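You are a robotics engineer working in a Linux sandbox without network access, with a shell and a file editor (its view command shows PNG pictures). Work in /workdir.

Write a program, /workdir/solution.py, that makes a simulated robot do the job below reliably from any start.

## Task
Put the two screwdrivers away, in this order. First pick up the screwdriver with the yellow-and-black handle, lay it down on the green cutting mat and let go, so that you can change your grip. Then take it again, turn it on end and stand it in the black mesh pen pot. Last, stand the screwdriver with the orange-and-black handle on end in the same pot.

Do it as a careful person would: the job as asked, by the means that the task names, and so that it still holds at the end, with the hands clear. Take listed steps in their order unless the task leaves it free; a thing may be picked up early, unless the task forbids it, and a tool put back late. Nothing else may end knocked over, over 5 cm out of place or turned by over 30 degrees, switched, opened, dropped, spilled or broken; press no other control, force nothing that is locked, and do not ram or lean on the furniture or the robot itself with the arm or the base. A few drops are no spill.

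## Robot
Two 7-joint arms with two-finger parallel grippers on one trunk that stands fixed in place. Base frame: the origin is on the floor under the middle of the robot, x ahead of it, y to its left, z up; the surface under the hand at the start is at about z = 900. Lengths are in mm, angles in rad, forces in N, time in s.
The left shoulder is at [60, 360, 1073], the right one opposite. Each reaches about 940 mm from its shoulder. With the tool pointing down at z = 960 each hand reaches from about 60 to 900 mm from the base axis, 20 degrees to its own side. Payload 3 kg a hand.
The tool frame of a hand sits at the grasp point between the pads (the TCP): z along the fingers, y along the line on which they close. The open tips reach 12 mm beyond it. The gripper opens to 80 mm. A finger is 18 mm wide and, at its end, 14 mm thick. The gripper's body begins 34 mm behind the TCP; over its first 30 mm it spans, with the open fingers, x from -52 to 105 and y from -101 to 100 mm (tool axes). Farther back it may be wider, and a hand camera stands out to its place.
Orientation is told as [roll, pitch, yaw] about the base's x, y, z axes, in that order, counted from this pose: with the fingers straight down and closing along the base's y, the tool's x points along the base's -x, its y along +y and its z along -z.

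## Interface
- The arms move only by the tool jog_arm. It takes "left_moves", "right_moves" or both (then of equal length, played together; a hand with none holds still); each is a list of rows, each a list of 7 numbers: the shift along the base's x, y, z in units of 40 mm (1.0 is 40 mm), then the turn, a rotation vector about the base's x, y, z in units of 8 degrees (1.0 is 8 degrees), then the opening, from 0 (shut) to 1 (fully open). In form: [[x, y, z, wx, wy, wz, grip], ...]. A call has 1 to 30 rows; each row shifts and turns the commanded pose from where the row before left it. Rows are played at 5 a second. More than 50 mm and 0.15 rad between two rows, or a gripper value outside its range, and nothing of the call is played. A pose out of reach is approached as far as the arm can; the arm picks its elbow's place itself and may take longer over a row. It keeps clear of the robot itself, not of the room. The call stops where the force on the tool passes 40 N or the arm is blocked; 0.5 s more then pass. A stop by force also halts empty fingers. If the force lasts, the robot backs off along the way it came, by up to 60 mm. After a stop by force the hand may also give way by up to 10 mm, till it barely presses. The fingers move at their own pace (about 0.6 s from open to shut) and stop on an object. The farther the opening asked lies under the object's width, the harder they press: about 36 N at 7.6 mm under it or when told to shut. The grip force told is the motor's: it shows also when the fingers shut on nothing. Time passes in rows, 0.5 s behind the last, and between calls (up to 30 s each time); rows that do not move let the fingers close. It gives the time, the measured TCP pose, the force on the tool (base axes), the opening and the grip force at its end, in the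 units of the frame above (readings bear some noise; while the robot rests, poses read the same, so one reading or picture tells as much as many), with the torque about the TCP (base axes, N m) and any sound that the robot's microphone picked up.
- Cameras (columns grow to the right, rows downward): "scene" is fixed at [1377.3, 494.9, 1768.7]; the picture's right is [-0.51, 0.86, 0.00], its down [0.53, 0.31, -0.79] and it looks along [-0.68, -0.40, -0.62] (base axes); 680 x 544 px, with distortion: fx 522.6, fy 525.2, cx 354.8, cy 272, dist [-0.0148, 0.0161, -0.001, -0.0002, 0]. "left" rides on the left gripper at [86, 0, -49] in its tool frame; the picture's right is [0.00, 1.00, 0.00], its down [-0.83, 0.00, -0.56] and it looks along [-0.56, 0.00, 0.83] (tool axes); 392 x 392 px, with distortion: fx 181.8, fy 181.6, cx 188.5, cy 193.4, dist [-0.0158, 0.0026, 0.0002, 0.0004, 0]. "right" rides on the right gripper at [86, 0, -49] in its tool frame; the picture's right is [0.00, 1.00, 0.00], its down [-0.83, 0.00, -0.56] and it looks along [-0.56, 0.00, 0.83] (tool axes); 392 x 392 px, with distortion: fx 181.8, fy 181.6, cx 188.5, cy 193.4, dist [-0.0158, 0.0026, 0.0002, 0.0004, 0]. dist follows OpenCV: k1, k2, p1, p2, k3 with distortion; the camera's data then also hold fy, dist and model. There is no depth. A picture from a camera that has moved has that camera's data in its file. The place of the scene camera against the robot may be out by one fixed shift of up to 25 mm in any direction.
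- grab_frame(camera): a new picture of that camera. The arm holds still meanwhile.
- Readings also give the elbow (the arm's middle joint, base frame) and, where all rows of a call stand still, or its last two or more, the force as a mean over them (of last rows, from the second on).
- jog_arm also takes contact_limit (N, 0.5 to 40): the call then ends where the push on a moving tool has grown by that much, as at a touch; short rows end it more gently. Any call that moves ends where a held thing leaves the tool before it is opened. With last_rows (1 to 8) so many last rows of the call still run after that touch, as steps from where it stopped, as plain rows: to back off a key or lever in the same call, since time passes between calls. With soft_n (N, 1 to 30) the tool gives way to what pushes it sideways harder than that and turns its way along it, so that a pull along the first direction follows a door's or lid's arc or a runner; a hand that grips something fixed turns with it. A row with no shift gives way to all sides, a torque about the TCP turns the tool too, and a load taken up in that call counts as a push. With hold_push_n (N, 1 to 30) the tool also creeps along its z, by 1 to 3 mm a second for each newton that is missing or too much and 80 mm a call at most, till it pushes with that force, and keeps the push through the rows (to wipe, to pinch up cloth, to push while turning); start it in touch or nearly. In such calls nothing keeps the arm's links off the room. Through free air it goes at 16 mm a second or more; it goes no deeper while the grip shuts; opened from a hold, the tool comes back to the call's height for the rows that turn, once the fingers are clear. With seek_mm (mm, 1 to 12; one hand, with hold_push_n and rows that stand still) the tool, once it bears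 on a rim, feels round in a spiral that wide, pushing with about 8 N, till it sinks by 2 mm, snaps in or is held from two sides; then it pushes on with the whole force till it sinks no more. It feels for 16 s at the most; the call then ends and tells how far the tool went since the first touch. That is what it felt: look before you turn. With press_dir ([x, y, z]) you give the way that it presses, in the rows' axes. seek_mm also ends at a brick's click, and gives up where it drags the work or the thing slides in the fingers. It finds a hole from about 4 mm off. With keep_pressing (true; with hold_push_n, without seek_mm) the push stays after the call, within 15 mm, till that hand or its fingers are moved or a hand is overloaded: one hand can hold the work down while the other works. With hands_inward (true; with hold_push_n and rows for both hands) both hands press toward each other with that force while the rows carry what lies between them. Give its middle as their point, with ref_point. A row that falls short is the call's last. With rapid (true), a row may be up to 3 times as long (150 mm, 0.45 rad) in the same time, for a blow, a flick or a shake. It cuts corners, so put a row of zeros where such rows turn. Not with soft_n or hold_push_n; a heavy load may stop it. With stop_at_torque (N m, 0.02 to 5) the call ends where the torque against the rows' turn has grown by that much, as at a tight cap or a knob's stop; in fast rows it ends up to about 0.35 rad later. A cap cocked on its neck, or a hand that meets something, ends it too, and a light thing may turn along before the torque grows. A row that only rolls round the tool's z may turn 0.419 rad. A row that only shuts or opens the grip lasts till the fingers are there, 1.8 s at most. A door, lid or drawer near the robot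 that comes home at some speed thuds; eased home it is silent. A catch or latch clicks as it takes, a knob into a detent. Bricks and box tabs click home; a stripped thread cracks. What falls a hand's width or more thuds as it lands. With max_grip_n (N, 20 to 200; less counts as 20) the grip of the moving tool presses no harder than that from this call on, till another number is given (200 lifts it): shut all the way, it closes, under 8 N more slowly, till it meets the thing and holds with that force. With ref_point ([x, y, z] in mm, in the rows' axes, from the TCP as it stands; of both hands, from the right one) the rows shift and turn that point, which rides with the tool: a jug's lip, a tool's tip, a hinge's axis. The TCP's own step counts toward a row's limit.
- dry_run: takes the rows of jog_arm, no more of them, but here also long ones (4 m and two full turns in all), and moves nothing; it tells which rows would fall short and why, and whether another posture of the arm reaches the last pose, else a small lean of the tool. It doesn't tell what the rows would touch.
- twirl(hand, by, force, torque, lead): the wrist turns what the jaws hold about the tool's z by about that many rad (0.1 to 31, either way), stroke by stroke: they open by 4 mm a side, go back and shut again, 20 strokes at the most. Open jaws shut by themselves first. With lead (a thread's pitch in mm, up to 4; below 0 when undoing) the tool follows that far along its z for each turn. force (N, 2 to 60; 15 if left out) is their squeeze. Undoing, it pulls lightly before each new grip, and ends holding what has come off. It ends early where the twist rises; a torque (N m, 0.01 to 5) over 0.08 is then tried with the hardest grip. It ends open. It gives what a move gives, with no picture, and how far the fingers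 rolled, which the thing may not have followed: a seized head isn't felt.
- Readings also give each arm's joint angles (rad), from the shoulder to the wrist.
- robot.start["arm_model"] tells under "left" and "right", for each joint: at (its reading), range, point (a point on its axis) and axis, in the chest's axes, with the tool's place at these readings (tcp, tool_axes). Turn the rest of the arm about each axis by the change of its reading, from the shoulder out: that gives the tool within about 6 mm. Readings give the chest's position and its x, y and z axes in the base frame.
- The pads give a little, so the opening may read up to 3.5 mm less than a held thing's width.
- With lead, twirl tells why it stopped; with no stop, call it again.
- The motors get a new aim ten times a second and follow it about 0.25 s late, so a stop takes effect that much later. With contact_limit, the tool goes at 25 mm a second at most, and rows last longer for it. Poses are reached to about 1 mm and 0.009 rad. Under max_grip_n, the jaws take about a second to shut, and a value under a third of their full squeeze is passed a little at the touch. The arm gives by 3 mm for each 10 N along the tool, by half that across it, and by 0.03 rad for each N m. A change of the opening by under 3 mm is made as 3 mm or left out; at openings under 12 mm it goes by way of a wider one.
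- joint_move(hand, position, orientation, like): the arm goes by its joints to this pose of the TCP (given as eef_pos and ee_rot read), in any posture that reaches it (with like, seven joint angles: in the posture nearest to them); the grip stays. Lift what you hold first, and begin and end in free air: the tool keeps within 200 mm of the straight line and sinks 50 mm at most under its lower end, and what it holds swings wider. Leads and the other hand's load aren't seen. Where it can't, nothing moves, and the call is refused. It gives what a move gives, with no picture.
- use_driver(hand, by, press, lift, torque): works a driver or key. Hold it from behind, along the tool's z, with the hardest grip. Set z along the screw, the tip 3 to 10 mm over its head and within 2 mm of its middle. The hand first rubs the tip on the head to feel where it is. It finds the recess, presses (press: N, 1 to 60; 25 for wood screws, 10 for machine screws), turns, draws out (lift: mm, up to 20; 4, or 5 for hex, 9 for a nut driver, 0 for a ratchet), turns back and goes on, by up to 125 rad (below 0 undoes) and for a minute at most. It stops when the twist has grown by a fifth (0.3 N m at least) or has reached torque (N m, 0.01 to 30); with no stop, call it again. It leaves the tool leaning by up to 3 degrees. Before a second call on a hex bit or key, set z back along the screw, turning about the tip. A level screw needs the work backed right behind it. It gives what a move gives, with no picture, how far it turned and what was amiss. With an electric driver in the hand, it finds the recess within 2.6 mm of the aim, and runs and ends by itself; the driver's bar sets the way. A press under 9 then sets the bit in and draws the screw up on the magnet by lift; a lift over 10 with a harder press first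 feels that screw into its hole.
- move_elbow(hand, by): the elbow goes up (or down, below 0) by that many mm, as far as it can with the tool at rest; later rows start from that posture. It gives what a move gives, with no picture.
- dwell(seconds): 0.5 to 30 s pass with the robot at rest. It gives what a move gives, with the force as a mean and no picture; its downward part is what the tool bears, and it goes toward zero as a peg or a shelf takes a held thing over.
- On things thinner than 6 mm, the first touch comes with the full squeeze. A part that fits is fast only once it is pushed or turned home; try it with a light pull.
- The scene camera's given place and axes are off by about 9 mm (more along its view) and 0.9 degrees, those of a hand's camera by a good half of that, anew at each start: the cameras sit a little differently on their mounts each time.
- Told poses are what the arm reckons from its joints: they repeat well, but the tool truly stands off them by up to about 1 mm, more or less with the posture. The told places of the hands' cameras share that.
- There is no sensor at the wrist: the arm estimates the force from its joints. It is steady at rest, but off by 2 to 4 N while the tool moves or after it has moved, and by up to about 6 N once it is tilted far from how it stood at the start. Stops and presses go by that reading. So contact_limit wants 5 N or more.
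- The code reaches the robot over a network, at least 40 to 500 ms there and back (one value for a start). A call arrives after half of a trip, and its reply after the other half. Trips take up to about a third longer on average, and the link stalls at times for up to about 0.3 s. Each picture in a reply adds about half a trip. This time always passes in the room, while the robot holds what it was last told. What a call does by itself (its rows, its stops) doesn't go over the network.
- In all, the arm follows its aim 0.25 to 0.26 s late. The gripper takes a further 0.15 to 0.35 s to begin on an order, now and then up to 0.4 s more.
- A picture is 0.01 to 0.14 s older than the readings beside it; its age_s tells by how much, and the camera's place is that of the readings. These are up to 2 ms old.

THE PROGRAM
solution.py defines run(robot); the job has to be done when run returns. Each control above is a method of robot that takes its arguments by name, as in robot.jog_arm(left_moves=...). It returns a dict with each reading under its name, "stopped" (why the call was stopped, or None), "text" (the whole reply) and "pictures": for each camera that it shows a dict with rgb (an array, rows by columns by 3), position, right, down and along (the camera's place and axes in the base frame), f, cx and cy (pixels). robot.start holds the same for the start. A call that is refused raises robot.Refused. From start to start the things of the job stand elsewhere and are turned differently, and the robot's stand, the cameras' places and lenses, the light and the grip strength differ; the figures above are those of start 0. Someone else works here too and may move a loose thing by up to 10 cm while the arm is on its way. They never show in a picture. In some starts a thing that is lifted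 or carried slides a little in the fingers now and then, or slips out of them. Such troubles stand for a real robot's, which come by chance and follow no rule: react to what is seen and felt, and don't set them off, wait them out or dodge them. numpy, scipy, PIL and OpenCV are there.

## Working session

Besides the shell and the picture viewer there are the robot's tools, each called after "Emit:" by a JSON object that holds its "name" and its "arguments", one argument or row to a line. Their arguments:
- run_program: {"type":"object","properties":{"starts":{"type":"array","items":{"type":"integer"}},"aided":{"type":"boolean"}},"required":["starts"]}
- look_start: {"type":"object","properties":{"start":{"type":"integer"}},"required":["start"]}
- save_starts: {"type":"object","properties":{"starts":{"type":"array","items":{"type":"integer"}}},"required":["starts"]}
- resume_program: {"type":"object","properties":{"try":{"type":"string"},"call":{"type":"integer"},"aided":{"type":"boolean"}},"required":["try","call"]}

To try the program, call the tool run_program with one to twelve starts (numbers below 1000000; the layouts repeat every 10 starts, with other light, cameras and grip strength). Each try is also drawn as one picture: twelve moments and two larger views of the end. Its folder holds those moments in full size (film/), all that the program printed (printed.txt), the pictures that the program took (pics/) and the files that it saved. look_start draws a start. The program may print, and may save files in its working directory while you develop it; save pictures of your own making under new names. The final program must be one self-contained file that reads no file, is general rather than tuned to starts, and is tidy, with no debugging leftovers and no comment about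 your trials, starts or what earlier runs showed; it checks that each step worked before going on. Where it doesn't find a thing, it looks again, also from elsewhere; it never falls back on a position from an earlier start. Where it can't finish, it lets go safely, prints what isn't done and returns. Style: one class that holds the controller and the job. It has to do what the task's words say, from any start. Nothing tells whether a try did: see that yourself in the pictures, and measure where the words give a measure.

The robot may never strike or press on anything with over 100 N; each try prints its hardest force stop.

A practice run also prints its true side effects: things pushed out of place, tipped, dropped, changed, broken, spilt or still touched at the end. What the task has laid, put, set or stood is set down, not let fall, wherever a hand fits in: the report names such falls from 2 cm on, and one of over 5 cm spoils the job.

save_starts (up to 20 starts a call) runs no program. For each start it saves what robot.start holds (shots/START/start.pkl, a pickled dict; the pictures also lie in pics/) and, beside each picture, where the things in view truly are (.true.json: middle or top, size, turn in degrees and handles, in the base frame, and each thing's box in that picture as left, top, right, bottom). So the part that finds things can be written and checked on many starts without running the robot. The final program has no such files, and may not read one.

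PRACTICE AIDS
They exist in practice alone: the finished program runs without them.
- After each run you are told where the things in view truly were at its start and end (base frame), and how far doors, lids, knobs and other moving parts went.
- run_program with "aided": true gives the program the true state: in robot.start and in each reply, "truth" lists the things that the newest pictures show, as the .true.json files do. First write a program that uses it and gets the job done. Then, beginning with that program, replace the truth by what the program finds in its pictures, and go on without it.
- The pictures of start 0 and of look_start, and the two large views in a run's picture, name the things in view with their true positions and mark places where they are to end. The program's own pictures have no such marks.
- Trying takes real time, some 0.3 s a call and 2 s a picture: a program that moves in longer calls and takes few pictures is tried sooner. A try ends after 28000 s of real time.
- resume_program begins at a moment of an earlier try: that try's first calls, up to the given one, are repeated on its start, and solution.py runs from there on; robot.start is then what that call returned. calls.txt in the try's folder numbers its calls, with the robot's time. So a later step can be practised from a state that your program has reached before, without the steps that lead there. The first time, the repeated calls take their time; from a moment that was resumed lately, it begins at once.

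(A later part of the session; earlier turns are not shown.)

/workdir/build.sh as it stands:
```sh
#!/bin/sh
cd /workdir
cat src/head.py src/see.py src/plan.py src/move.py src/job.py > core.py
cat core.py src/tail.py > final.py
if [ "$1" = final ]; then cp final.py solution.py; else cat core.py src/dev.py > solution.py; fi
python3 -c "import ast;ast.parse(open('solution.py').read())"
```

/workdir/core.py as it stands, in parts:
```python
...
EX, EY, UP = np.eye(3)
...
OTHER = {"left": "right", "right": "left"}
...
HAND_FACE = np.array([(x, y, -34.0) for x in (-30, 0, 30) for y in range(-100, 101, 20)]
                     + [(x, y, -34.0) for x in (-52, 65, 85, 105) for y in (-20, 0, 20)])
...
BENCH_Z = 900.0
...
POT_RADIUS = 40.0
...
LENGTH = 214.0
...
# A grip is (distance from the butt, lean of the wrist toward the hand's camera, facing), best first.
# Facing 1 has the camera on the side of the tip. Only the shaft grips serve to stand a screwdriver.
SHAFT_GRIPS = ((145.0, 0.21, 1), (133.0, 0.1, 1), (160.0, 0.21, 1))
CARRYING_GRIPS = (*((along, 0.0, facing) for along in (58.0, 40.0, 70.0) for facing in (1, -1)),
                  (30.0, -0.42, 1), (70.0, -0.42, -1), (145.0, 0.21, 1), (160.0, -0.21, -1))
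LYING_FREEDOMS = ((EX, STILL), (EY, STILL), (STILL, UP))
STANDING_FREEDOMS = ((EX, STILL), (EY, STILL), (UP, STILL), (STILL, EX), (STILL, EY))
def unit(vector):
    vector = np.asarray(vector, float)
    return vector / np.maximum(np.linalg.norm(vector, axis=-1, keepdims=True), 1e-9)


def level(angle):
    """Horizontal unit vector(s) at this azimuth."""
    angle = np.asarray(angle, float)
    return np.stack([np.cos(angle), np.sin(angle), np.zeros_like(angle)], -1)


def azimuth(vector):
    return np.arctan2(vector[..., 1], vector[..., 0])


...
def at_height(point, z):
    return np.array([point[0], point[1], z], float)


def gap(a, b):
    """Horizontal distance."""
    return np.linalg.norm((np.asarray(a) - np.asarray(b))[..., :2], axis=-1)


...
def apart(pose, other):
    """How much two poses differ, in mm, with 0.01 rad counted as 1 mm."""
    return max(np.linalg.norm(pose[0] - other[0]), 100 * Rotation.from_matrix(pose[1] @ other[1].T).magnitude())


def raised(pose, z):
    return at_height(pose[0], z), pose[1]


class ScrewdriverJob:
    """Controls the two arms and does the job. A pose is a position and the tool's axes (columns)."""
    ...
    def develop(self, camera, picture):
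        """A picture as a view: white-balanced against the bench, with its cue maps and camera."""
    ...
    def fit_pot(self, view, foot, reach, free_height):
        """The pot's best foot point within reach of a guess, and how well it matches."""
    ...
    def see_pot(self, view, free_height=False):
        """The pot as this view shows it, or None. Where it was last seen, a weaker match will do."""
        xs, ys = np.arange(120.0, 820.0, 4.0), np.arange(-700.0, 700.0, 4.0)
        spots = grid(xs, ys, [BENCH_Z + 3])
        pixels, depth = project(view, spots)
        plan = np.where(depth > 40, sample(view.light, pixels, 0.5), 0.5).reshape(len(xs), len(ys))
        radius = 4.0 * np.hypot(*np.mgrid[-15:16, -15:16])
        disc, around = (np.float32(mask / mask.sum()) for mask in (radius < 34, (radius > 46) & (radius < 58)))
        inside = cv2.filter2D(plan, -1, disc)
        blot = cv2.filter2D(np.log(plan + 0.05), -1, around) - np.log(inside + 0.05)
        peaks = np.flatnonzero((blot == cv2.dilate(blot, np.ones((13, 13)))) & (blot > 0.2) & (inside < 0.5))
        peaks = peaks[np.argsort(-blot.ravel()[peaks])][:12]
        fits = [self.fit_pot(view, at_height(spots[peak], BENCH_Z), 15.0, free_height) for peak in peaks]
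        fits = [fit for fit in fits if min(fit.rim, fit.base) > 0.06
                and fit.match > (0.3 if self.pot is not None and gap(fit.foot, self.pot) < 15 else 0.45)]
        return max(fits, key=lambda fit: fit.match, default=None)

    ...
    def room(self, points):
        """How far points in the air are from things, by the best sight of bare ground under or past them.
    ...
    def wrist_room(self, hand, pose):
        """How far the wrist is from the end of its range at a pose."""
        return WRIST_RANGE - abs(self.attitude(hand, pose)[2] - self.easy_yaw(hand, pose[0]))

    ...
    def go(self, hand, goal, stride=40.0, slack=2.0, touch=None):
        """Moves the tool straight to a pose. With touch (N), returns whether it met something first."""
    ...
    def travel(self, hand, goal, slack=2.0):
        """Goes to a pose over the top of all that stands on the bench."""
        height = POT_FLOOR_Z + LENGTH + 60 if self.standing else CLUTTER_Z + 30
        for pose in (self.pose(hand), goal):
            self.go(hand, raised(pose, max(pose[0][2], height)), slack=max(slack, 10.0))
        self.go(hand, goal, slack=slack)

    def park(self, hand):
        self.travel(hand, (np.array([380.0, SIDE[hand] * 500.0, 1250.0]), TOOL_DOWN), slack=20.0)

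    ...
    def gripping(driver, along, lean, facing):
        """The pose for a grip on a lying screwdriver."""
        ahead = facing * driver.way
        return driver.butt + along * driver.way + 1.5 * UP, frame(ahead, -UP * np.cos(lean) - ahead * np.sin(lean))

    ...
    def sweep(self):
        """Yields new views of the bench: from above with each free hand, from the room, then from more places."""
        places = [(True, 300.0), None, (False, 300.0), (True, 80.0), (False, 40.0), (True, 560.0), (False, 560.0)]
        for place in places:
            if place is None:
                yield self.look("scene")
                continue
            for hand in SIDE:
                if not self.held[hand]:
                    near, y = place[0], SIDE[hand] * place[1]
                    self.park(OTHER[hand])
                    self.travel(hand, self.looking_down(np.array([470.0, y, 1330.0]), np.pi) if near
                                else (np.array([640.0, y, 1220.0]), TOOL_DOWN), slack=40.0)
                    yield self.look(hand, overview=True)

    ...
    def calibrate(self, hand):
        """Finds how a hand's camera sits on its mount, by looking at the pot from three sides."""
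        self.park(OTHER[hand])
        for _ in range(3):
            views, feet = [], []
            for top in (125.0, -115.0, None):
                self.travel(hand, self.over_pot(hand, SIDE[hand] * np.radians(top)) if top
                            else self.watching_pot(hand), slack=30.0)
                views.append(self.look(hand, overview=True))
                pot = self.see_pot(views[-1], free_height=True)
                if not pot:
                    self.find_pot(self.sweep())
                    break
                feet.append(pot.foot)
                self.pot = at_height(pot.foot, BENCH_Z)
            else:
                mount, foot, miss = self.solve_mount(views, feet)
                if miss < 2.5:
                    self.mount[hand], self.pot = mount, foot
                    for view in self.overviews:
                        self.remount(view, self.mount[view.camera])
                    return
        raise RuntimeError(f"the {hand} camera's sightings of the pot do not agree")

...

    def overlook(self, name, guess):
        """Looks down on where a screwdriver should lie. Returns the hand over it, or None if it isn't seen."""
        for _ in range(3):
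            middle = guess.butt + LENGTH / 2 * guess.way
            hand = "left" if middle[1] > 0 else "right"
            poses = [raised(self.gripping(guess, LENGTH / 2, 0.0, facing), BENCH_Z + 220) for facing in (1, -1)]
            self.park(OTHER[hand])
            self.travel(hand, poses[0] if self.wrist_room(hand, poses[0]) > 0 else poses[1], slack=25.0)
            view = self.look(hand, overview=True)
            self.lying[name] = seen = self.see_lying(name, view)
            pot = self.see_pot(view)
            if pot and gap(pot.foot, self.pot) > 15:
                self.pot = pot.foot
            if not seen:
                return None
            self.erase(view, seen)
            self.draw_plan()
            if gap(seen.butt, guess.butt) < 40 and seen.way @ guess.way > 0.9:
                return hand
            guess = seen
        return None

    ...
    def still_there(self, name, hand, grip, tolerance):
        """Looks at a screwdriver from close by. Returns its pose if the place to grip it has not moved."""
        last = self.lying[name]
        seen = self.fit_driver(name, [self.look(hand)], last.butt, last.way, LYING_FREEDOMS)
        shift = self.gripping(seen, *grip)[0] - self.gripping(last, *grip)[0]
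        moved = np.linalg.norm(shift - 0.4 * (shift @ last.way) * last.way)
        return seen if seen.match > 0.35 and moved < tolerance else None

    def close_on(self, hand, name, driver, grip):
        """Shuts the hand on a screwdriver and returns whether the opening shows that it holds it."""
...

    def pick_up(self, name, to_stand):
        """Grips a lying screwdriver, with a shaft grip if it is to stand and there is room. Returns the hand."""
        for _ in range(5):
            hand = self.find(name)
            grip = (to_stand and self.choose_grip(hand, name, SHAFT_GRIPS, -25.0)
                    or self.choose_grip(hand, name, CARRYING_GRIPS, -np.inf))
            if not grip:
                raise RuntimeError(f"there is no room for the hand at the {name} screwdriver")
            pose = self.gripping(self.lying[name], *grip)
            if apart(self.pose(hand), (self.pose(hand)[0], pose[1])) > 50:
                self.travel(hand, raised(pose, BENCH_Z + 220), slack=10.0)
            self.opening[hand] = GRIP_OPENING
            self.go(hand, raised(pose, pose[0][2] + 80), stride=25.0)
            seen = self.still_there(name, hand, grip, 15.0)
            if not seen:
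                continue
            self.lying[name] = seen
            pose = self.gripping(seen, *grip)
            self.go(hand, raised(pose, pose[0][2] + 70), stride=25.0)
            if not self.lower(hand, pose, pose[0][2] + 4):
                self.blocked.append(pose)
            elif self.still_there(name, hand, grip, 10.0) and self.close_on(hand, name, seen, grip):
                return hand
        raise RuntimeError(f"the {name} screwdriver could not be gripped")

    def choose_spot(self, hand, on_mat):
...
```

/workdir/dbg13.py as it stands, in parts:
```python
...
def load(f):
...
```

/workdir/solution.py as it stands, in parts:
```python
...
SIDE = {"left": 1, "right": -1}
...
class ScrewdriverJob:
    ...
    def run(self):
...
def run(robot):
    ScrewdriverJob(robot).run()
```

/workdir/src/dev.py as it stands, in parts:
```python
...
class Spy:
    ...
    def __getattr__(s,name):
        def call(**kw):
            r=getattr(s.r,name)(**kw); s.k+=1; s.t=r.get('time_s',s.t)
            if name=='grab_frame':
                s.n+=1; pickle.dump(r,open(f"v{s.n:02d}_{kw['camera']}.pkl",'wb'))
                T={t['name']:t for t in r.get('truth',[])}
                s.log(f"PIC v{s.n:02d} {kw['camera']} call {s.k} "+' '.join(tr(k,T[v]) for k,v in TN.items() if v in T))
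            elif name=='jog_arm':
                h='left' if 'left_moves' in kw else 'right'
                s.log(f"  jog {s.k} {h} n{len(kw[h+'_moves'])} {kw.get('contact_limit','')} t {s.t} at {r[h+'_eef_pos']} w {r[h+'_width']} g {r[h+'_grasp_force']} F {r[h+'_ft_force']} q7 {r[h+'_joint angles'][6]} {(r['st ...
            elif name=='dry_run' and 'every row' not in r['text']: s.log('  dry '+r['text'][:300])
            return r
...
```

View /workdir/view/m.png

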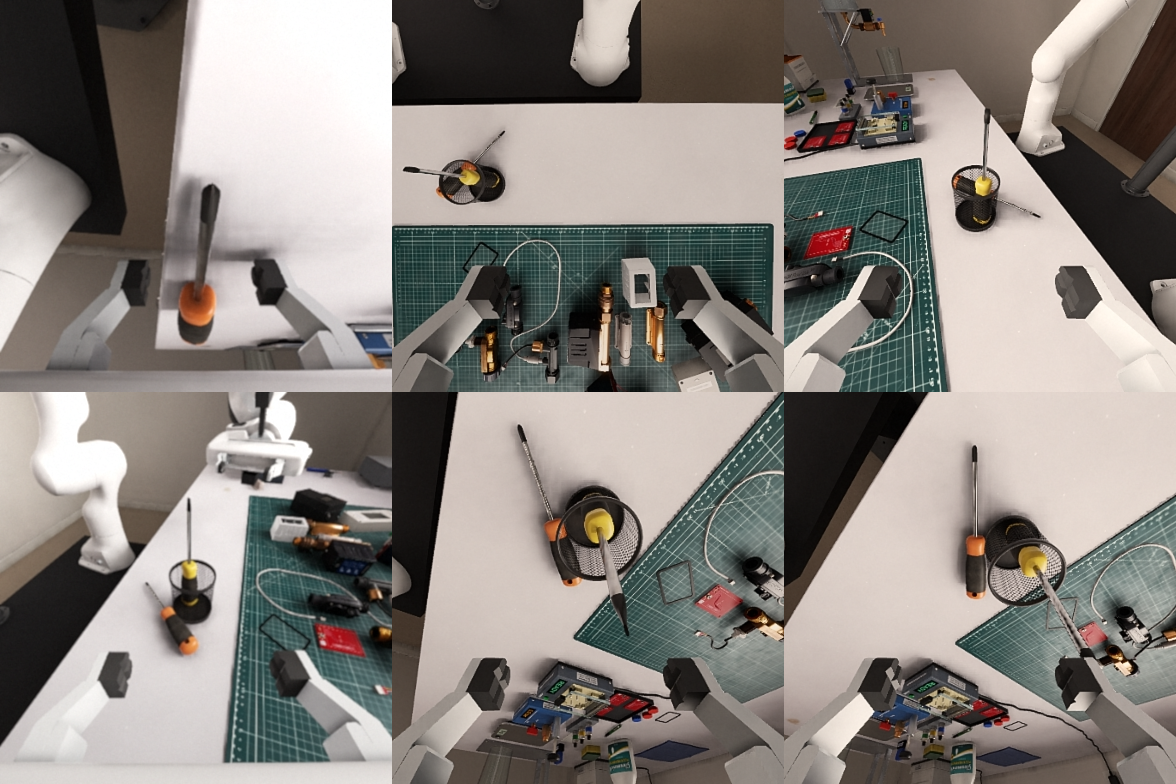

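```bash
cd /workdir && cp solution.py solution_v20.py && python3 - <<'E'
def rep(f,a,b):
    s=open(f).read(); assert s.count(a)==1,(f,a,s.count(a)); open(f,'w').write(s.replace(a,b))
H='src/head.py'; J='src/job.py'
rep(H,"""CARRYING_GRIPS = (*((along, 0.0, facing) for along in (58.0, 40.0, 70.0) for facing in (1, -1)),
                  (30.0, -0.42, 1), (70.0, -0.42, -1), (145.0, 0.21, 1), (160.0, -0.21, -1))
""","""END_GRIPS = ((25.0, 0.21, -1), (175.0, 0.21, 1), (25.0, -0.6, 1), (175.0, -0.6, -1))
CARRYING_GRIPS = (*((along, 0.0, facing) for along in (58.0, 40.0, 70.0) for facing in (1, -1)),
                  (30.0, -0.42, 1), (70.0, -0.42, -1), (145.0, 0.21, 1), (160.0, -0.21, -1), *END_GRIPS)
""")
rep(H,"""# Facing 1 has the camera on the side of the tip. Only the shaft grips serve to stand a screwdriver.
""","""# Facing 1 has the camera on the side of the tip. Only the shaft grips serve to stand a screwdriver;
# the end grips fetch one that lies close to something tall.
""")
rep(J,"""            poses = [raised(self.gripping(guess, LENGTH / 2, 0.0, facing), BENCH_Z + 220) for facing in (1, -1)]
""","""            above = at_height(middle, BENCH_Z + 220)
            if gap(middle, self.pot) < 130:
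                above += 25 * UP + 40 * self.away_from_pot(guess)[0]
            poses = [(above, self.gripping(guess, LENGTH / 2, 0.0, facing)[1]) for facing in (1, -1)]
""")
rep(J,"""    def overlook(self, name, guess):
""","""    def away_from_pot(self, driver):
        \"\"\"The way from the pot to the nearest point of a lying screwdriver, and the distance.\"\"\"
        nearest = driver.butt + np.clip((self.pot - driver.butt) @ driver.way, 0.0, LENGTH) * driver.way
        return level(azimuth(nearest - self.pot)), gap(nearest, self.pot)

    def overlook(self, name, guess):
""")
rep(J,"""            if apart(self.pose(hand), (self.pose(hand)[0], pose[1])) > 50:
                self.travel(hand, raised(pose, BENCH_Z + 220), slack=10.0)
""","""            if gap(pose[0], self.pot) < 200 or apart(self.pose(hand), (self.pose(hand)[0], pose[1])) > 50:
                self.travel(hand, raised(pose, BENCH_Z + 220), slack=5.0)
""")
rep(J,"""            elif self.still_there(name, hand, grip, 10.0) and self.close_on(hand, name, seen, grip):
                return hand
""","""            elif self.still_there(name, hand, grip, 10.0) and self.close_on(hand, name, seen, grip):
                self.draw_clear(hand, seen)
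                return hand
""")
rep(J,"""    def pick_up(self, name, to_stand):
""","""    def draw_clear(self, hand, driver):
        \"\"\"Takes a screwdriver that was gripped right beside the pot a little away from it, before it is lifted.\"\"\"
        (position, axes), (away, distance) = self.pose(hand), self.away_from_pot(driver)
        if distance < POT_RADIUS + 30:
            away = unit(away + level(azimuth(position - self.pot)))
            axis = driver.butt + np.linspace(0, LENGTH, 9)[:, None] * driver.way + 10 * UP
            shift = 40.0 if self.room(axis + 40 * away).min() > 12 and axis[:, 0].min() > self.plan.edge + 40 else 12.0
            self.go(hand, (position + shift * away + 10 * UP, axes), stride=8.0)

    def pick_up(self, name, to_stand):
""")
E
./build.sh && awk '{ if (length($0)>120) print FILENAME": "FNR": "length($0) }' final.py
cat > cover.py <<'E'
import numpy as np
from core import *
job=ScrewdriverJob(SimpleNamespace(start={})); rng=np.random.default_rng(0)
def feasible(d,grips,hand):
    for g in grips:
        pose=job.gripping(d,*g); face=pose[0]+HAND_FACE@pose[1].T
        if job.wrist_room(hand,pose)>0 and gap(face,job.pot).min()>POT_RADIUS+4: return g
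from collections import Counter
old=new=n=0; C=Counter()
while n<1500:
    job.pot=np.array([rng.uniform(350,480),rng.uniform(-115,95),900.])
    way=level(rng.uniform(-np.pi,np.pi)); butt=job.pot+np.r_[rng.uniform(-280,280,2),15.5]
    d=SimpleNamespace(butt=butt,way=way); al=np.linspace(0,204,52)
    clear=(gap(butt+al[:,None]*way,job.pot)-np.where(al<105,14,3)-40).min()
    if not 0<clear<12: continue
    n+=1; hand='left' if (butt+107*way)[1]>0 else 'right'
    old+=bool(feasible(d,CARRYING_GRIPS[:-4],hand)); g=feasible(d,CARRYING_GRIPS,hand); new+=bool(g); C[g]+=1
print(old/n,new/n,C)
E
python3 cover.py
```

```text
0.886 0.9966666666666667 Counter({(58.0, 0.0, 1): 571, (145.0, 0.21, 1): 300, (58.0, 0.0, -1): 243, (40.0, 0.0, -1): 99, (25.0, 0.21, -1): 90, (175.0, 0.21, 1): 52, (70.0, 0.0, 1): 52, (30.0, -0.42, 1): 30, (160.0, -0.21, -1): 18, (25.0, -0.6, 1): 15, (70.0, -0.42, -1): 12, (175.0, -0.6, -1): 9, None: 5, (40.0, 0.0, 1): 4})
```

```bash
cd /workdir && ./build.sh && python3 - <<'E'
s=open('/workdir/solution.py').read()
assert s.endswith("    job.run()\n")
s=s[:-len("    job.run()\n")]+'''
    job.robot.start=dict(robot.start); job.robot.start['pictures']={h:robot.grab_frame(camera=h)['pictures'][h] for h in SIDE}
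    job.laid_on_mat=True; job.standing={'yellow':SimpleNamespace(butt=np.array([-8.,15.,0.]),way=UP)}
    job.run()
'''
open('/workdir/solution.py','w').write(s)
E
```

```text
(no output)
```

Emit:
{"name": "resume_program", "arguments": {
  "try": "runs/015_start432",
  "call": 117,
  "aided": true
}}

```text
start 432: the program ran to its end; ended at 596 s after 254 calls; force stops 0; side effects: none; picture: runs/016_start432/film.png
truly, at the start (base frame, mm): flat screwdriver middle [400.0, 239.0, 915.0], turned 3.0 degrees; cutting mat middle [848.0, 298.0, 901.0], turned -90.0 degrees; pen pot middle [448.0, 80.0, 949.0], turned 42.0 degrees; cross screwdriver middle [286.0, -266.0, 915.0], turned 98.0 degrees; programmer lid middle [649.0, -300.0, 959.0], turned to -0.0 degrees (shut 0.0, open 105.0); flash button middle [577.0, -343.0, 943.0], slid to -0.0 (shut 0.0, open 2.0); board programmer middle [635.0, -300.0, 927.0], turned -90.0 degrees; hand pump plunger middle [666.0, -460.0, 1022.0], slid to -0.0 (shut 0.0, open 35.0); printed meter cover middle [665.0, 423.0, 928.0], turned 2.0 degrees; brass check valve middle [705.0, 350.0, 925.0], turned 96.0 degrees; display lens middle [628.0, 62.0, 904.0], turned 145.0 degrees; four-pin plug middle [767.0, 1.0, 905.0], turned 20.0 degrees; brass union nut middle [725.0, 468.0, 926.0], turned to -0.0 degrees (shut 0.0, open 360.0); circuit board middle [794.0, -321.0, 905.0], turned -91.0 degrees; flow meter middle [788.0, 316.0, 932.0], turned 62.0 degrees; circuit board middle [721.0, 75.0, 906.0], turned 0.0 degrees
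truly, at the end (base frame, mm): flat screwdriver middle [441.0, 98.0, 1010.0], turned 56.0 degrees; cutting mat middle [848.0, 298.0, 901.0], turned -90.0 degrees; pen pot middle [448.0, 81.0, 949.0], turned 42.0 degrees; cross screwdriver middle [399.0, 53.0, 915.0], turned 137.0 degrees; hand pump plunger middle [666.0, -460.0, 1022.0], slid to -0.0 (shut 0.0, open 35.0); red vent tap middle [622.0, -542.0, 953.0], turned to 90.0 degrees (shut 0.0, open 90.0); brass port plug middle [666.0, -534.0, 960.0], turned -90.0 degrees; air proof tester middle [630.0, -500.0, 942.0], turned -90.0 degrees; printed meter cover middle [665.0, 423.0, 928.0], turned 2.0 degrees; programmer lid middle [649.0, -300.0, 959.0], turned to -0.0 degrees (shut 0.0, open 105.0)
truly, parts that move: programmer lid turns from 0 (shut) to 105 (open) degrees: -0 at the start, -0 to -0 on the way, -0 at the end; flash button slides from 0 (shut) to 2 (open) mm: -0 at the start, -0 to -0 on the way, -0 at the end; hand pump plunger slides from 0 (shut) to 35 (open) mm: -0 at the start, -0 to -0 on the way, -0 at the end; brass union nut turns from 0 (shut) to 360 (open) degrees: -0 at the start, -0 to -0 on the way, -0 at the end; red vent tap turns from 0 (shut) to 90 (open) degrees: 90 at the start, 90 to 90 on the way, 90 at the end; logger rocker switch turns from -11 (shut) to 11 (open) degrees: -11 at the start, -11 to -11 on the way, -11 at the end
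Setback: the left camera's sightings of the pot do not agree.
Setback: the right camera's sightings of the pot do not agree.
Setback: the right camera's sightings of the pot do not agree.
Setback: the right arm cannot reach [ 396.   27. 1176.].
Setback: the right arm cannot reach [ 396.   27. 1176.].
Setback: the right arm cannot reach [ 396.   27. 1176.].
Not done: look the bench over; stand the orange screwdriver in the pot.
```

```bash
cd /workdir && grep -v "^    fit" runs/016_start432/log.txt | cut -c1-175 | sed 's/ yellow centre.*//' | grep -v "^  jog" | head -60; grep "^  jog\|^  dry" runs/016_start432/log.txt | tail -22 | cut -c1-260 | head -12
```

```text
place_in_pot(left) -> ([8.8, -15.2, 0.0],3.00) [0.0s]
place_in_pot(left) -> ([8.8, -15.2, 0.0],3.00) [0.0s]
PIC v01 left call 1
PIC v02 right call 4
see_pot() -> {foot=[449.9, 80.9, 900.0] rim=0.14 base=0.35 match=0.49} [0.1s]
  dry right hand would fall short: row 2 (row 2: the arm is stretched; short by 8.0 mm and 0.017 rad; no clear posture reaches the last pose from here; it does with the tool t
PIC v03 right call 9
see_pot() -> {foot=[442.7, 87.0, 898.8] rim=0.26 base=0.21 match=0.48} [0.3s]
PIC v04 right call 14
see_pot() -> {foot=[455.6, 82.4, 897.7] rim=0.24 base=0.22 match=0.46} [0.3s]
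PIC v05 right call 18
see_pot() -> {foot=[454.4, 85.6, 895.0] rim=0.27 base=0.26 match=0.53} [0.3s]
solve_mount() -> ([-6.3, -2.5, -2.8, -0.0, -0.0, -0.0],[447.8, 81.5, 900.0],0.93) [0.0s]
PIC v06 left call 24
see_pot() -> None [0.3s]
PIC v07 left call 27
see_pot() -> {foot=[449.7, 80.7, 900.0] rim=0.14 base=0.34 match=0.48} [0.1s]
PIC v08 left call 31
see_pot() -> None [0.3s]
PIC v09 left call 34
see_pot() -> {foot=[449.7, 81.7, 900.0] rim=0.14 base=0.35 match=0.49} [0.1s]
PIC v10 left call 38
see_pot() -> None [0.3s]
PIC v11 left call 41
see_pot() -> {foot=[449.7, 80.9, 900.0] rim=0.14 base=0.34 match=0.48} [0.1s]
survey RAISED RuntimeError("the left camera's sightings of the pot do not agree")
stand_back() -> None [0.0s]
PIC v12 left call 44
see_pot() -> {foot=[450.1, 81.1, 900.0] rim=0.13 base=0.35 match=0.48} [0.1s]
PIC v13 left call 47
see_pot() -> {foot=[445.7, 82.3, 900.0] rim=0.25 base=0.28 match=0.53} [0.1s]
PIC v14 right call 50
see_pot() -> {foot=[447.2, 82.1, 900.0] rim=0.27 base=0.25 match=0.52} [0.1s]
see_standing(yellow) -> {butt=[-7.7, 16.0, 1.4] way=[-0.02, -0.02, 1.0] match=0.82 black=0.91} [0.0s]
see_standing(orange) -> None [0.0s]
look_into_pot() -> None [0.3s]
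recover() -> None [0.3s]
place_in_pot(left) -> ([8.8, -15.2, 0.0],3.57) [0.0s]
place_in_pot(left) -> ([8.8, -15.2, 0.0],3.57) [0.0s]
PIC v15 left call 55
PIC v16 right call 58
see_pot() -> {foot=[449.9, 81.3, 900.0] rim=0.14 base=0.34 match=0.49} [0.1s]
  dry right hand would fall short: row 2 (row 2: the arm is stretched; short by 6.0 mm and 0.017 rad; no clear posture reaches the last pose from here; it does with the tool t
PIC v17 right call 63
see_pot() -> {foot=[447.7, 81.5, 900.7] rim=0.26 base=0.21 match=0.47} [0.3s]
PIC v18 right call 68
see_pot() -> None [0.2s]
PIC v19 left call 72
see_pot() -> {foot=[449.9, 81.1, 900.0] rim=0.14 base=0.34 match=0.48} [0.1s]
  dry right hand would fall short: row 3 (row 3: the arm would meet the other arm; short by 60.0 mm and 0.105 rad; no clear posture reaches the last pose from here; it does wi
  dry right hand would fall short: row 3 (row 3: the arm would meet the other arm; short by 30.0 mm and 0.052 rad; no clear posture reaches the last pose from here; it does wi
PIC v20 right call 78
see_pot() -> {foot=[447.8, 82.1, 899.3] rim=0.28 base=0.27 match=0.55} [0.3s]
PIC v21 right call 83
see_pot() -> None [0.3s]
PIC v22 left call 86
see_pot() -> {foot=[450.1, 80.7, 900.0] rim=0.13 base=0.34 match=0.47} [0.1s]
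  dry right hand would fall short: row 3 (row 3: the arm would meet the other arm; short by 59.0 mm and 0.105 rad; no clear posture reaches the last pose from here; it does wi
  dry right hand would fall short: row 3 (row 3: the arm would meet the other arm; short by 28.0 mm and 0.052 rad; no clear posture reaches the last pose from here; it does wi
PIC v23 right call 92
  jog 227 right n7  t 555.6 at [513.5, -299.6, 1241.3] w 79.5 g 0.1 F [1.4, -1.3, -0.9] q7 0.801  
  dry right hand would fall short: row 2 (row 2: joint 1 at its end (1 is at the shoulder); short by 174.0 mm and 0.367 rad; no clear posture reaches the last pose from here; it does with the tool turned by [0.471, 0.035, -0.209] rad about the base axes)
  dry right hand would fall short: row 2 (row 2: joint 1 at its end (1 is at the shoulder); short by 130.0 mm and 0.297 rad; another posture of the arm reaches the last pose)
  dry right hand would fall short: row 2 (row 2: joint 1 at its end (1 is at the shoulder); short by 84.0 mm and 0.209 rad; another posture of the arm reaches the last pose)
  dry right hand would fall short: row 2 (row 2: joint 1 at its end (1 is at the shoulder); short by 36.0 mm and 0.087 rad; another posture of the arm reaches the last pose)
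  jog 233 right n9  t 559.1 at [413.4, -19.5, 1183.7] w 79.5 g 0.0 F [0.9, 0.3, -1.2] q7 0.459  
  jog 234 right n2  t 560.0 at [412.1, -18.3, 1185.2] w 79.5 g 0.1 F [-0.2, 0.5, -1.0] q7 0.478  
  jog 235 right n2  t 560.9 at [412.7, -17.4, 1185.2] w 79.5 g 0.0 F [-0.1, -0.3, -1.0] q7 0.476  
  jog 236 right n2  t 561.8 at [412.7, -17.5, 1185.2] w 79.5 g 0.1 F [-0.1, -0.4, -1.1] q7 0.476  
  jog 237 right n2  t 562.7 at [413.1, -16.8, 1186.2] w 79.5 g 0.1 F [-0.3, -0.2, -1.2] q7 0.468  
  jog 238 right n13  t 566.0 at [380.6, -500.2, 1249.5] w 79.5 g 0.0 F [-1.8, 1.1, 0.2] q7 0.604  
  jog 239 left n7  t 568.2 at [514.6, 300.1, 1241.4] w 80.0 g 0.1 F [-1.1, -2.1, 0.9] q7 0.0  
```

```bash
cd /workdir && python3 - <<'E'
import pickle,glob,numpy as np
for d in ('016_start432','012_start14'):
    print(d)
    for f in sorted(glob.glob(f'runs/{d}/v*_right.pkl')):
        r=pickle.load(open(f,'rb'))
        if 'right_joint angles' in r: print(f[-13:],np.round(r['right_eef_pos']),np.round(r['right_joint angles'],2),np.round(r['right_elbow']))
s=pickle.load(open(glob.glob('shots/0/start.pkl')[0],'rb'))
print([j['range'] for j in s['arm_model']['right']['joints']] if 'joints' in s['arm_model']['right'] else s['arm_model']['right'].keys())
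print(r.keys())
E
grep -h "^see_pot" runs/012_start1[02]/log.txt | sed 's/.*rim/rim/' | head -24 | cut -c1-32 | paste - - - -
```

```text
016_start432
012_start14
dict_keys(['at', 'range', 'point', 'axis', 'slides', 'tcp', 'tool_axes'])
dict_keys(['stopped', 'text', 'taken', 'truth', 'pictures'])
see_pot() -> None [0.1s]	rim=0.26 base=0.40 match=0.66} [	rim=0.36 base=0.29 match=0.65} [	rim=0.39 base=0.30 match=0.69} [
rim=0.32 base=0.33 match=0.66} [	rim=0.38 base=0.30 match=0.68} [	rim=0.36 base=0.26 match=0.62} [	rim=0.35 base=0.35 match=0.69} [
see_pot() -> None [0.1s]	see_pot() -> None [0.1s]	see_pot() -> None [0.1s]	see_pot() -> None [0.1s]
see_pot() -> None [0.1s]	rim=0.32 base=0.33 match=0.65} [	rim=0.31 base=0.33 match=0.64} [	rim=0.25 base=0.33 match=0.58} [
rim=0.26 base=0.33 match=0.59} [	rim=0.31 base=0.39 match=0.70} [	rim=0.30 base=0.33 match=0.63} [	rim=0.28 base=0.34 match=0.62} [
rim=0.29 base=0.34 match=0.63} [	rim=0.22 base=0.32 match=0.53} [	rim=0.26 base=0.32 match=0.58} [	see_pot() -> None [0.1s]
```

```bash
cd /workdir && sed -i "s/q7 {r\[h+'_joint angles'\]\[6\]}/q {[round(a,2) for a in r[h+'_joint angles']]}/" src/dev.py && cat > dbg17.py <<'E'
import pickle,numpy as np
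from core import *
from PIL import Image
job=ScrewdriverJob(SimpleNamespace(start={})); job.pot=np.array([448.,81,900])
ims=[]
fp=job.fit_pot
def spy(v,foot,reach,fh):
    r=fp(v,foot,reach,fh)
    if gap(foot,job.pot)<70: print('   peak',np.round(foot),'->',np.round(r.foot),round(r.rim,2),round(r.base,2))
    return r
job.fit_pot=spy
for f in ('v06_left','v08_left','v18_right','v21_right'):
    p=pickle.load(open(f'runs/016_start432/{f}.pkl','rb'))['pictures'][f[4:]]
    v=job.develop(f[4:],p); print(f,job.see_pot(v,True) is not None); r=fp(v,job.pot,15.,True); print('   from last',np.round(r.foot),round(r.rim,2),round(r.base,2)); ims.append(p['rgb'][96:296,96:296])
Image.fromarray(np.hstack(ims)).save('view/m.png')
s=pickle.load(open('shots/0/start.pkl','rb')); print(s['arm_model']['right']['range'])
E
python3 dbg17.py
```

```text
   peak [428.  52. 900.] -> [438.  70. 916.] 0.05 0.07
   peak [448.  16. 900.] -> [443.   2. 869.] -0.0 0.11
   peak [484.  80. 900.] -> [472.  91. 912.] 0.01 0.18
v06_left False
   from last [452.  81. 910.] 0.34 0.24
   peak [428.  52. 900.] -> [441.  68. 922.] 0.04 0.06
   peak [444.  12. 900.] -> [444.   2. 869.] -0.0 0.11
   peak [484.  80. 900.] -> [473.  93. 900.] 0.01 0.17
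v08_left False
   from last [452.  81. 910.] 0.34 0.25
   peak [432.  52. 900.] -> [443.  71. 909.] 0.03 0.05
   peak [448.  16. 900.] -> [443.  -4. 875.] -0.0 0.08
v18_right False
   from last [456.  83. 898.] 0.24 0.22
   peak [432.  52. 900.] -> [423.  51. 869.] -0.01 0.08
v21_right False
   from last [455.  82. 898.] 0.24 0.22
[[-2.86234, 2.86234], [-1.72788, 1.72788], [-2.86234, 2.86234], [0.10472, 3.03687], [-2.86234, 2.86234], [-0.57596, 3.12414], [-3.64774, 2.07694]]
```

```bash
cd /workdir && python3 - <<'E'
def rep(f,a,b):
    s=open(f).read(); assert s.count(a)==1,(f,a,s.count(a)); open(f,'w').write(s.replace(a,b))
S='src/see.py'; J='src/job.py'
rep(S,"""        peaks = peaks[np.argsort(-blot.ravel()[peaks])][:12]
        fits = [self.fit_pot(view, at_height(spots[peak], BENCH_Z), 15.0, free_height) for peak in peaks]
""","""        guesses = [*spots[peaks[np.argsort(-blot.ravel()[peaks])][:12]], *([] if self.pot is None else [self.pot])]
        fits = [self.fit_pot(view, at_height(guess, BENCH_Z), 15.0, free_height) for guess in guesses]
""")
rep(J,"""        self.park(OTHER[hand])
        for _ in range(3):
            views, feet = [], []
""","""        for _ in range(3):
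            self.park(OTHER[hand])
            views, feet = [], []
""")
E
cat > harness_resume.py <<'E'
s=open('/workdir/solution.py').read()
assert s.endswith("    job.run()\n")
s=s[:-len("    job.run()\n")]+'''
    job.robot.start=dict(robot.start); job.robot.start['pictures']={h:robot.grab_frame(camera=h)['pictures'][h] for h in SIDE}
    job.laid_on_mat=True; job.standing={'yellow':SimpleNamespace(butt=np.array([-8.,15.,0.]),way=UP)}
    job.run()
'''
open('/workdir/solution.py','w').write(s)
E
./build.sh && python3 -W error dbg17.py | grep "^v" && python3 - <<'E'
# the last known place must do no harm in views that do not show the pot
import pickle,glob,numpy as np,warnings
warnings.simplefilter('error')
from core import *
job=ScrewdriverJob(SimpleNamespace(start={}))
for d,true in (('012_start14',(355,-115)),('012_start12',(448,80))):
    bad=n=0
    for f in sorted(glob.glob(f'runs/{d}/v*.pkl'))[::2]:
        cam=f.split('_')[-1][:-4]; v=job.develop(cam,pickle.load(open(f,'rb'))['pictures'][cam])
        for off in ((0,0),(60,70),(-20,-95)):
            job.pot=np.array([true[0]+off[0],true[1]+off[1],900.]); r=job.see_pot(v); n+=r is not None
            if r and gap(r.foot,true)>14: bad+=1; print(f,off,np.round(r.foot),round(r.match,2))
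    print(d,n,'sightings',bad,'bad')
E
python3 harness_resume.py
```

```text
v06_left True
v08_left True
v18_right True
v21_right TrueException ignored in: <_io.FileIO name='runs/016_start432/v06_left.pkl' mode='rb' closefd=True>
Traceback (most recent call last):
  File "/workdir/dbg17.py", line 13, in <module>
    p=pickle.load(open(f'runs/016_start432/{f}.pkl','rb'))['pictures'][f[4:]]
ResourceWarning: unclosed file <_io.BufferedReader name='runs/016_start432/v06_left.pkl'>
Exception ignored in: <_io.FileIO name='runs/016_start432/v08_left.pkl' mode='rb' closefd=True>
Traceback (most recent call last):
  File "/workdir/dbg17.py", line 13, in <module>
    p=pickle.load(open(f'runs/016_start432/{f}.pkl','rb'))['pictures'][f[4:]]
ResourceWarning: unclosed file <_io.BufferedReader name='runs/016_start432/v08_left.pkl'>
Exception ignored in: <_io.FileIO name='runs/016_start432/v18_right.pkl' mode='rb' closefd=True>
Traceback (most recent call last):
  File "/workdir/dbg17.py", line 13, in <module>
    p=pickle.load(open(f'runs/016_start432/{f}.pkl','rb'))['pictures'][f[4:]]
ResourceWarning: unclosed file <_io.BufferedReader name='runs/016_start432/v18_right.pkl'>
Exception ignored in: <_io.FileIO name='runs/016_start432/v21_right.pkl' mode='rb' closefd=True>
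Traceback (most recent call last):
  File "/workdir/dbg17.py", line 13, in <module>
    p=pickle.load(open(f'runs/016_start432/{f}.pkl','rb'))['pictures'][f[4:]]
ResourceWarning: unclosed file <_io.BufferedReader name='runs/016_start432/v21_right.pkl'>
Exception ignored in: <_io.FileIO name='shots/0/start.pkl' mode='rb' closefd=True>
Traceback (most recent call last):
  File "/workdir/dbg17.py", line 16, in <module>
    s=pickle.load(open('shots/0/start.pkl','rb')); print(s['arm_model']['right']['range'])
ResourceWarning: unclosed file <_io.BufferedReader name='shots/0/start.pkl'>
Exception ignored in: <_io.FileIO name='runs/012_start14/v01_left.pkl' mode='rb' closefd=True>
Traceback (most recent call last):
  File "<stdin>", line 9, in <module>
ResourceWarning: unclosed file <_io.BufferedReader name='runs/012_start14/v01_left.pkl'>
Exception ignored in: <_io.FileIO name='runs/012_start14/v03_right.pkl' mode='rb' closefd=True>
Traceback (most recent call last):
  File "<stdin>", line 9, in <module>
ResourceWarning: unclosed file <_io.BufferedReader name='runs/012_start14/v03_right.pkl'>
Traceback (most recent call last):
  File "<stdin>", line 12, in <module>
  File "/workdir/core.py", line 107, in gap
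    return np.linalg.norm((np.asarray(a) - np.asarray(b))[..., :2], axis=-1)
                           ~~~~~~~~~~~~~~^~~~~~~~~~~~~~~
ValueError: operands could not be broadcast together with shapes (3,) (2,) 
```

Emit:
{"name": "resume_program", "arguments": {
  "try": "runs/015_start432",
  "call": 117,
  "aided": true
}}

```text
start 432: the program ran to its end; ended at 382 s after 129 calls; force stops 0; side effects: none; picture: runs/017_start432/film.png
truly, at the start (base frame, mm): flat screwdriver middle [400.0, 239.0, 915.0], turned 3.0 degrees; cutting mat middle [848.0, 298.0, 901.0], turned -90.0 degrees; pen pot middle [448.0, 80.0, 949.0], turned 42.0 degrees; cross screwdriver middle [286.0, -266.0, 915.0], turned 98.0 degrees; programmer lid middle [649.0, -300.0, 959.0], turned to -0.0 degrees (shut 0.0, open 105.0); flash button middle [577.0, -343.0, 943.0], slid to -0.0 (shut 0.0, open 2.0); board programmer middle [635.0, -300.0, 927.0], turned -90.0 degrees; hand pump plunger middle [666.0, -460.0, 1022.0], slid to -0.0 (shut 0.0, open 35.0); printed meter cover middle [665.0, 423.0, 928.0], turned 2.0 degrees; brass check valve middle [705.0, 350.0, 925.0], turned 96.0 degrees; display lens middle [628.0, 62.0, 904.0], turned 145.0 degrees; four-pin plug middle [767.0, 1.0, 905.0], turned 20.0 degrees; brass union nut middle [725.0, 468.0, 926.0], turned to -0.0 degrees (shut 0.0, open 360.0); circuit board middle [794.0, -321.0, 905.0], turned -91.0 degrees; flow meter middle [788.0, 316.0, 932.0], turned 62.0 degrees; circuit board middle [721.0, 75.0, 906.0], turned 0.0 degrees
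truly, at the end (base frame, mm): flat screwdriver middle [441.0, 98.0, 1010.0], turned 55.0 degrees; cutting mat middle [848.0, 298.0, 901.0], turned -90.0 degrees; pen pot middle [448.0, 81.0, 949.0], turned 42.0 degrees; cross screwdriver middle [456.0, 69.0, 1005.0], turned 72.0 degrees; hand pump plunger middle [666.0, -460.0, 1022.0], slid to -0.0 (shut 0.0, open 35.0); red vent tap middle [622.0, -542.0, 953.0], turned to 90.0 degrees (shut 0.0, open 90.0); brass port plug middle [666.0, -534.0, 960.0], turned -90.0 degrees; air proof tester middle [630.0, -500.0, 942.0], turned -90.0 degrees; printed meter cover middle [665.0, 423.0, 928.0], turned 2.0 degrees; programmer lid middle [649.0, -300.0, 959.0], turned to -0.0 degrees (shut 0.0, open 105.0)
truly, parts that move: programmer lid turns from 0 (shut) to 105 (open) degrees: -0 at the start, -0 to -0 on the way, -0 at the end; flash button slides from 0 (shut) to 2 (open) mm: -0 at the start, -0 to -0 on the way, -0 at the end; hand pump plunger slides from 0 (shut) to 35 (open) mm: -0 at the start, -0 to -0 on the way, -0 at the end; brass union nut turns from 0 (shut) to 360 (open) degrees: -0 at the start, -0 to -0 on the way, -0 at the end; red vent tap turns from 0 (shut) to 90 (open) degrees: 90 at the start, 90 to 90 on the way, 90 at the end; meter power button slides from 0 (shut) to 1 (open) mm: -0 at the start, -0 to -0 on the way, -0 at the end
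Setback: the orange screwdriver slipped out of the fingers.
Both screwdrivers stand in the pot.
```

```bash
cd /workdir && grep -v "^    fit\|^see_pot\|^place_in\|^see_lying" runs/017_start432/log.txt | sed 's/ yellow centre [^]]*]//; s/ F \[[^]]*\]//' | awk '/^survey/{p=1} p' | grep -v "^see_held\|^level_route" | cut -c1-150 | head -62
```

```text
survey() -> None [2.8s]
  jog 34 left n2  t 246.1 at [497.8, 277.0, 1175.8] w 80.0 g 0.1 q [0.69, -0.11, -0.94, 2.17, 1.05, 1.84, 0.94]  
  jog 35 left n27  t 252.2 at [371.1, 25.4, 1176.0] w 80.0 g 0.1 q [1.3, -0.35, -0.41, 2.14, -0.15, 1.34, 0.17]  
  jog 36 left n1  t 253.1 at [371.8, 28.0, 1144.4] w 80.0 g 0.0 q [1.28, -0.36, -0.41, 2.23, -0.15, 1.25, 0.17]  
PIC v09 left call 37 orange butt [475.8, -18.6, 915.0] way [-0.73, 0.68, 0.0] pot [448.0, 81.0, 949.0] tilt 0
choose_grip(left,orange) -> None [0.0s]
choose_grip(left,orange) -> (175.00,0.21,1) [0.0s]
  jog 39 left n1  t 254.8 at [371.6, 27.2, 1177.2] w 80.0 g 0.1 q [1.28, -0.36, -0.4, 2.15, -0.14, 1.33, 0.17]  
  jog 40 left n2  t 256.6 at [348.5, 100.6, 1174.9] w 80.0 g 0.1 q [1.19, -0.73, -0.36, 2.48, -0.29, 1.16, 0.22]  
  jog 41 left n2  t 257.7 at [349.1, 101.5, 1120.8] w 80.0 g 0.1 q [1.16, -0.71, -0.38, 2.61, -0.31, 1.0, 0.22]  
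  jog 42 left n5  t 259.4 at [348.4, 101.2, 996.7] w 58.0 g 0.0 q [1.14, -0.52, -0.46, 2.81, -0.37, 0.62, 0.24]  
PIC v10 left call 43 orange butt [475.8, -18.6, 915.0] way [-0.73, 0.68, 0.0] pot [448.0, 81.0, 949.0] tilt 0
still_there(orange,left) -> {butt=[476.0, -17.6, 915.5] way=[-0.73, 0.68, 0.0] match=0.77 black=0.82} [0.0s]
  jog 44 left n1  t 260.6 at [349.1, 101.6, 986.8] w 58.0 g 0.1 q [1.14, -0.5, -0.47, 2.83, -0.38, 0.59, 0.25]  
  jog 45 left n16 6.0 t 264.5 at [347.4, 101.6, 916.1] w 58.0 g 0.1 q [1.18, -0.27, -0.54, 2.88, -0.38, 0.31, 0.24]  
PIC v11 left call 46 orange butt [475.8, -18.6, 915.0] way [-0.73, 0.68, 0.0] pot [448.0, 81.0, 949.0] tilt 0
still_there(orange,left) -> {butt=[469.5, -13.5, 915.5] way=[-0.72, 0.69, 0.0] match=0.71 black=0.75} [0.0s]
  jog 47 left n1  t 266.7 at [347.5, 101.6, 916.3] w 5.2 g 31.2 q [1.18, -0.27, -0.54, 2.88, -0.38, 0.31, 0.24]  
  jog 48 left n6  t 268.6 at [309.0, 89.6, 926.6] w 5.2 g 30.7 q [1.16, -0.36, -0.42, 2.93, -0.41, 0.36, 0.36]  
pick_up(orange) -> left [0.5s]
choose_spot(left) -> ([372.2, 239.6, 916.3],arr) [0.3s]
  jog 51 left n12  t 271.4 at [308.7, 89.6, 1017.2] w 0.0 g 23.8 q [1.18, -0.64, -0.38, 2.85, -0.37, 0.72, 0.34] stopped in row 5 (left hand): the hel
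carry RAISED RuntimeError('the orange screwdriver slipped out of the fingers')
lay_down RAISED RuntimeError('the orange screwdriver slipped out of the fingers')
stand_in_pot RAISED RuntimeError('the orange screwdriver slipped out of the fingers')
  jog 52 left n1  t 273.6 at [308.4, 90.8, 1017.0] w 80.0 g 0.0 q [1.18, -0.64, -0.38, 2.85, -0.37, 0.72, 0.34]  
  jog 53 left n4  t 275.1 at [307.8, 91.0, 1176.9] w 80.0 g 0.1 q [1.21, -0.79, -0.29, 2.52, -0.27, 1.19, 0.3]  
  jog 54 left n11  t 278.0 at [381.0, 500.3, 1249.1] w 80.0 g 0.0 q [0.74, -0.96, -0.67, 2.17, -0.54, 1.78, 0.19]  
stand_back() -> None [0.0s]
  jog 55 left n7  t 280.1 at [513.8, 299.6, 1241.2] w 80.0 g 0.0 q [0.99, 0.18, -1.0, 1.46, 0.15, 2.17, 0.01]  
PIC v12 left call 56 orange butt [429.2, -21.2, 915.0] way [-0.71, 0.71, 0.0] pot [448.0, 81.0, 949.0] tilt 0
  jog 57 left n17  t 284.5 at [500.1, 275.2, 1176.5] w 80.0 g 0.1 q [1.04, -0.19, -1.24, 2.17, 1.0, 1.77, 0.98]  
  jog 58 left n2  t 285.6 at [500.1, 277.5, 1110.2] w 80.0 g 0.0 q [1.04, 0.13, -1.34, 2.2, 1.14, 1.93, 0.73]  
PIC v13 left call 59 orange butt [429.2, -21.2, 915.0] way [-0.71, 0.71, 0.0] pot [448.0, 81.0, 949.0] tilt 0
  jog 60 right n21  t 290.9 at [500.8, -113.1, 1175.7] w 79.5 g 0.0 q [-0.3, -0.1, 0.39, 2.22, 1.34, 1.64, 0.99]  
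  jog 61 right n2  t 291.9 at [499.9, -112.0, 1110.0] w 79.5 g 0.0 q [-0.29, -0.01, 0.39, 2.27, 1.31, 1.56, 0.86]  
PIC v14 right call 62 orange butt [429.2, -21.2, 915.0] way [-0.71, 0.71, 0.0] pot [448.0, 81.0, 949.0] tilt 0
see_standing(yellow) -> {butt=[-7.8, 13.5, 2.7] way=[-0.0, -0.01, 1.0] match=0.83 black=0.91} [0.0s]
see_standing(orange) -> None [0.0s]
look_into_pot() -> None [0.3s]
recover() -> None [0.3s]
  jog 63 right n2  t 293.4 at [500.7, -112.3, 1176.1] w 79.5 g 0.0 q [-0.29, -0.11, 0.38, 2.22, 1.33, 1.63, 1.0]  
  jog 64 right n21  t 298.3 at [380.7, -500.6, 1249.9] w 79.5 g 0.0 q [-0.43, -0.63, 0.01, 2.21, 0.01, 1.58, -0.42]  
  jog 65 left n2  t 299.5 at [499.6, 275.9, 1176.8] w 80.0 g 0.1 q [1.05, -0.23, -1.24, 2.17, 0.98, 1.73, 0.99]  
  jog 66 left n27  t 305.6 at [329.7, 14.3, 1175.9] w 80.0 g 0.2 q [1.56, -0.46, -0.54, 2.19, -0.24, 1.36, 0.35]  
  jog 67 left n1  t 306.5 at [330.8, 13.8, 1145.1] w 80.0 g 0.1 q [1.54, -0.45, -0.55, 2.26, -0.24, 1.27, 0.35]  
PIC v15 left call 68 orange butt [429.2, -21.2, 915.0] way [-0.71, 0.71, 0.0] pot [448.0, 81.0, 949.0] tilt 0
choose_grip(left,orange) -> (145.00,0.21,1) [0.0s]
  jog 70 left n1  t 308.5 at [330.9, 13.4, 1176.0] w 80.0 g 0.2 q [1.53, -0.45, -0.52, 2.19, -0.23, 1.35, 0.35]  
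  jog 71 left n2  t 310.4 at [325.8, 78.9, 1176.3] w 80.0 g 0.0 q [1.43, -0.78, -0.47, 2.47, -0.41, 1.21, 0.41]  
  jog 72 left n2  t 311.5 at [325.0, 79.1, 1120.2] w 80.0 g 0.1 q [1.41, -0.76, -0.51, 2.6, -0.46, 1.06, 0.43]  
  jog 73 left n5  t 313.3 at [326.3, 79.2, 997.1] w 58.0 g 0.1 q [1.38, -0.57, -0.63, 2.81, -0.56, 0.67, 0.46]  
PIC v16 left call 74 orange butt [429.2, -21.2, 915.0] way [-0.71, 0.71, 0.0] pot [448.0, 81.0, 949.0] tilt 0
still_there(orange,left) -> {butt=[429.6, -20.8, 915.5] way=[-0.71, 0.7, 0.0] match=0.79 black=0.82} [0.0s]
  jog 75 left n1  t 314.5 at [325.6, 81.1, 987.0] w 58.0 g 0.0 q [1.39, -0.55, -0.65, 2.81, -0.56, 0.64, 0.43]  
  jog 76 left n16 6.0 t 318.4 at [325.7, 80.4, 916.7] w 58.0 g 0.1 q [1.42, -0.31, -0.74, 2.87, -0.59, 0.34, 0.44]  
PIC v17 left call 77 orange butt [429.2, -21.2, 915.0] way [-0.71, 0.71, 0.0] pot [448.0, 81.0, 949.0] tilt 0
still_there(orange,left) -> {butt=[426.0, -16.7, 915.5] way=[-0.72, 0.7, 0.0] match=0.70 black=0.58} [0.0s]
  jog 78 left n1  t 320.4 at [325.8, 80.4, 916.8] w 5.2 g 31.2 q [1.42, -0.31, -0.74, 2.87, -0.59, 0.34, 0.44]  
pick_up(orange) -> left [0.6s]
  jog 97 left n13  t 331.3 at [325.4, 80.8, 1175.7] w 5.2 g 30.5 q [1.43, -0.79, -0.47, 2.48, -0.41, 1.21, 0.38]  
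  jog 98 left n14  t 334.8 at [572.5, 205.7, 1175.1] w 5.2 g 30.9 q [0.98, -0.14, -0.58, 1.96, -0.3, 1.27, 1.45]  
```

```bash
cd /workdir && python3 - <<'E' 2>&1 | tail -12
import pickle,glob,numpy as np
from core import *
job=ScrewdriverJob(SimpleNamespace(start={}))
for d,true in (('012_start14',(355,-115,900)),('012_start12',(448,80,900))):
    bad=n=0
    for f in sorted(glob.glob(f'runs/{d}/v*.pkl'))[::2]:
        cam=f.split('_')[-1][:-4]; v=job.develop(cam,pickle.load(open(f,'rb'))['pictures'][cam])
        for off in ((0,0),(60,70),(-20,-95)):
            job.pot=np.array([true[0]+off[0],true[1]+off[1],900.]); r=job.see_pot(v); n+=r is not None
            if r and gap(r.foot,true)>14: bad+=1; print(f,off,np.round(r.foot),round(r.match,2))
    print(d,n,'sightings',bad,'bad')
E
```

```text
runs/012_start14/v09_left.pkl (0, 0) [ 349. -129.  900.] 0.49
runs/012_start14/v09_left.pkl (60, 70) [ 349. -129.  900.] 0.49
runs/012_start14/v09_left.pkl (-20, -95) [ 349. -129.  900.] 0.49
012_start14 51 sightings 3 bad
012_start12 26 sightings 0 bad
```

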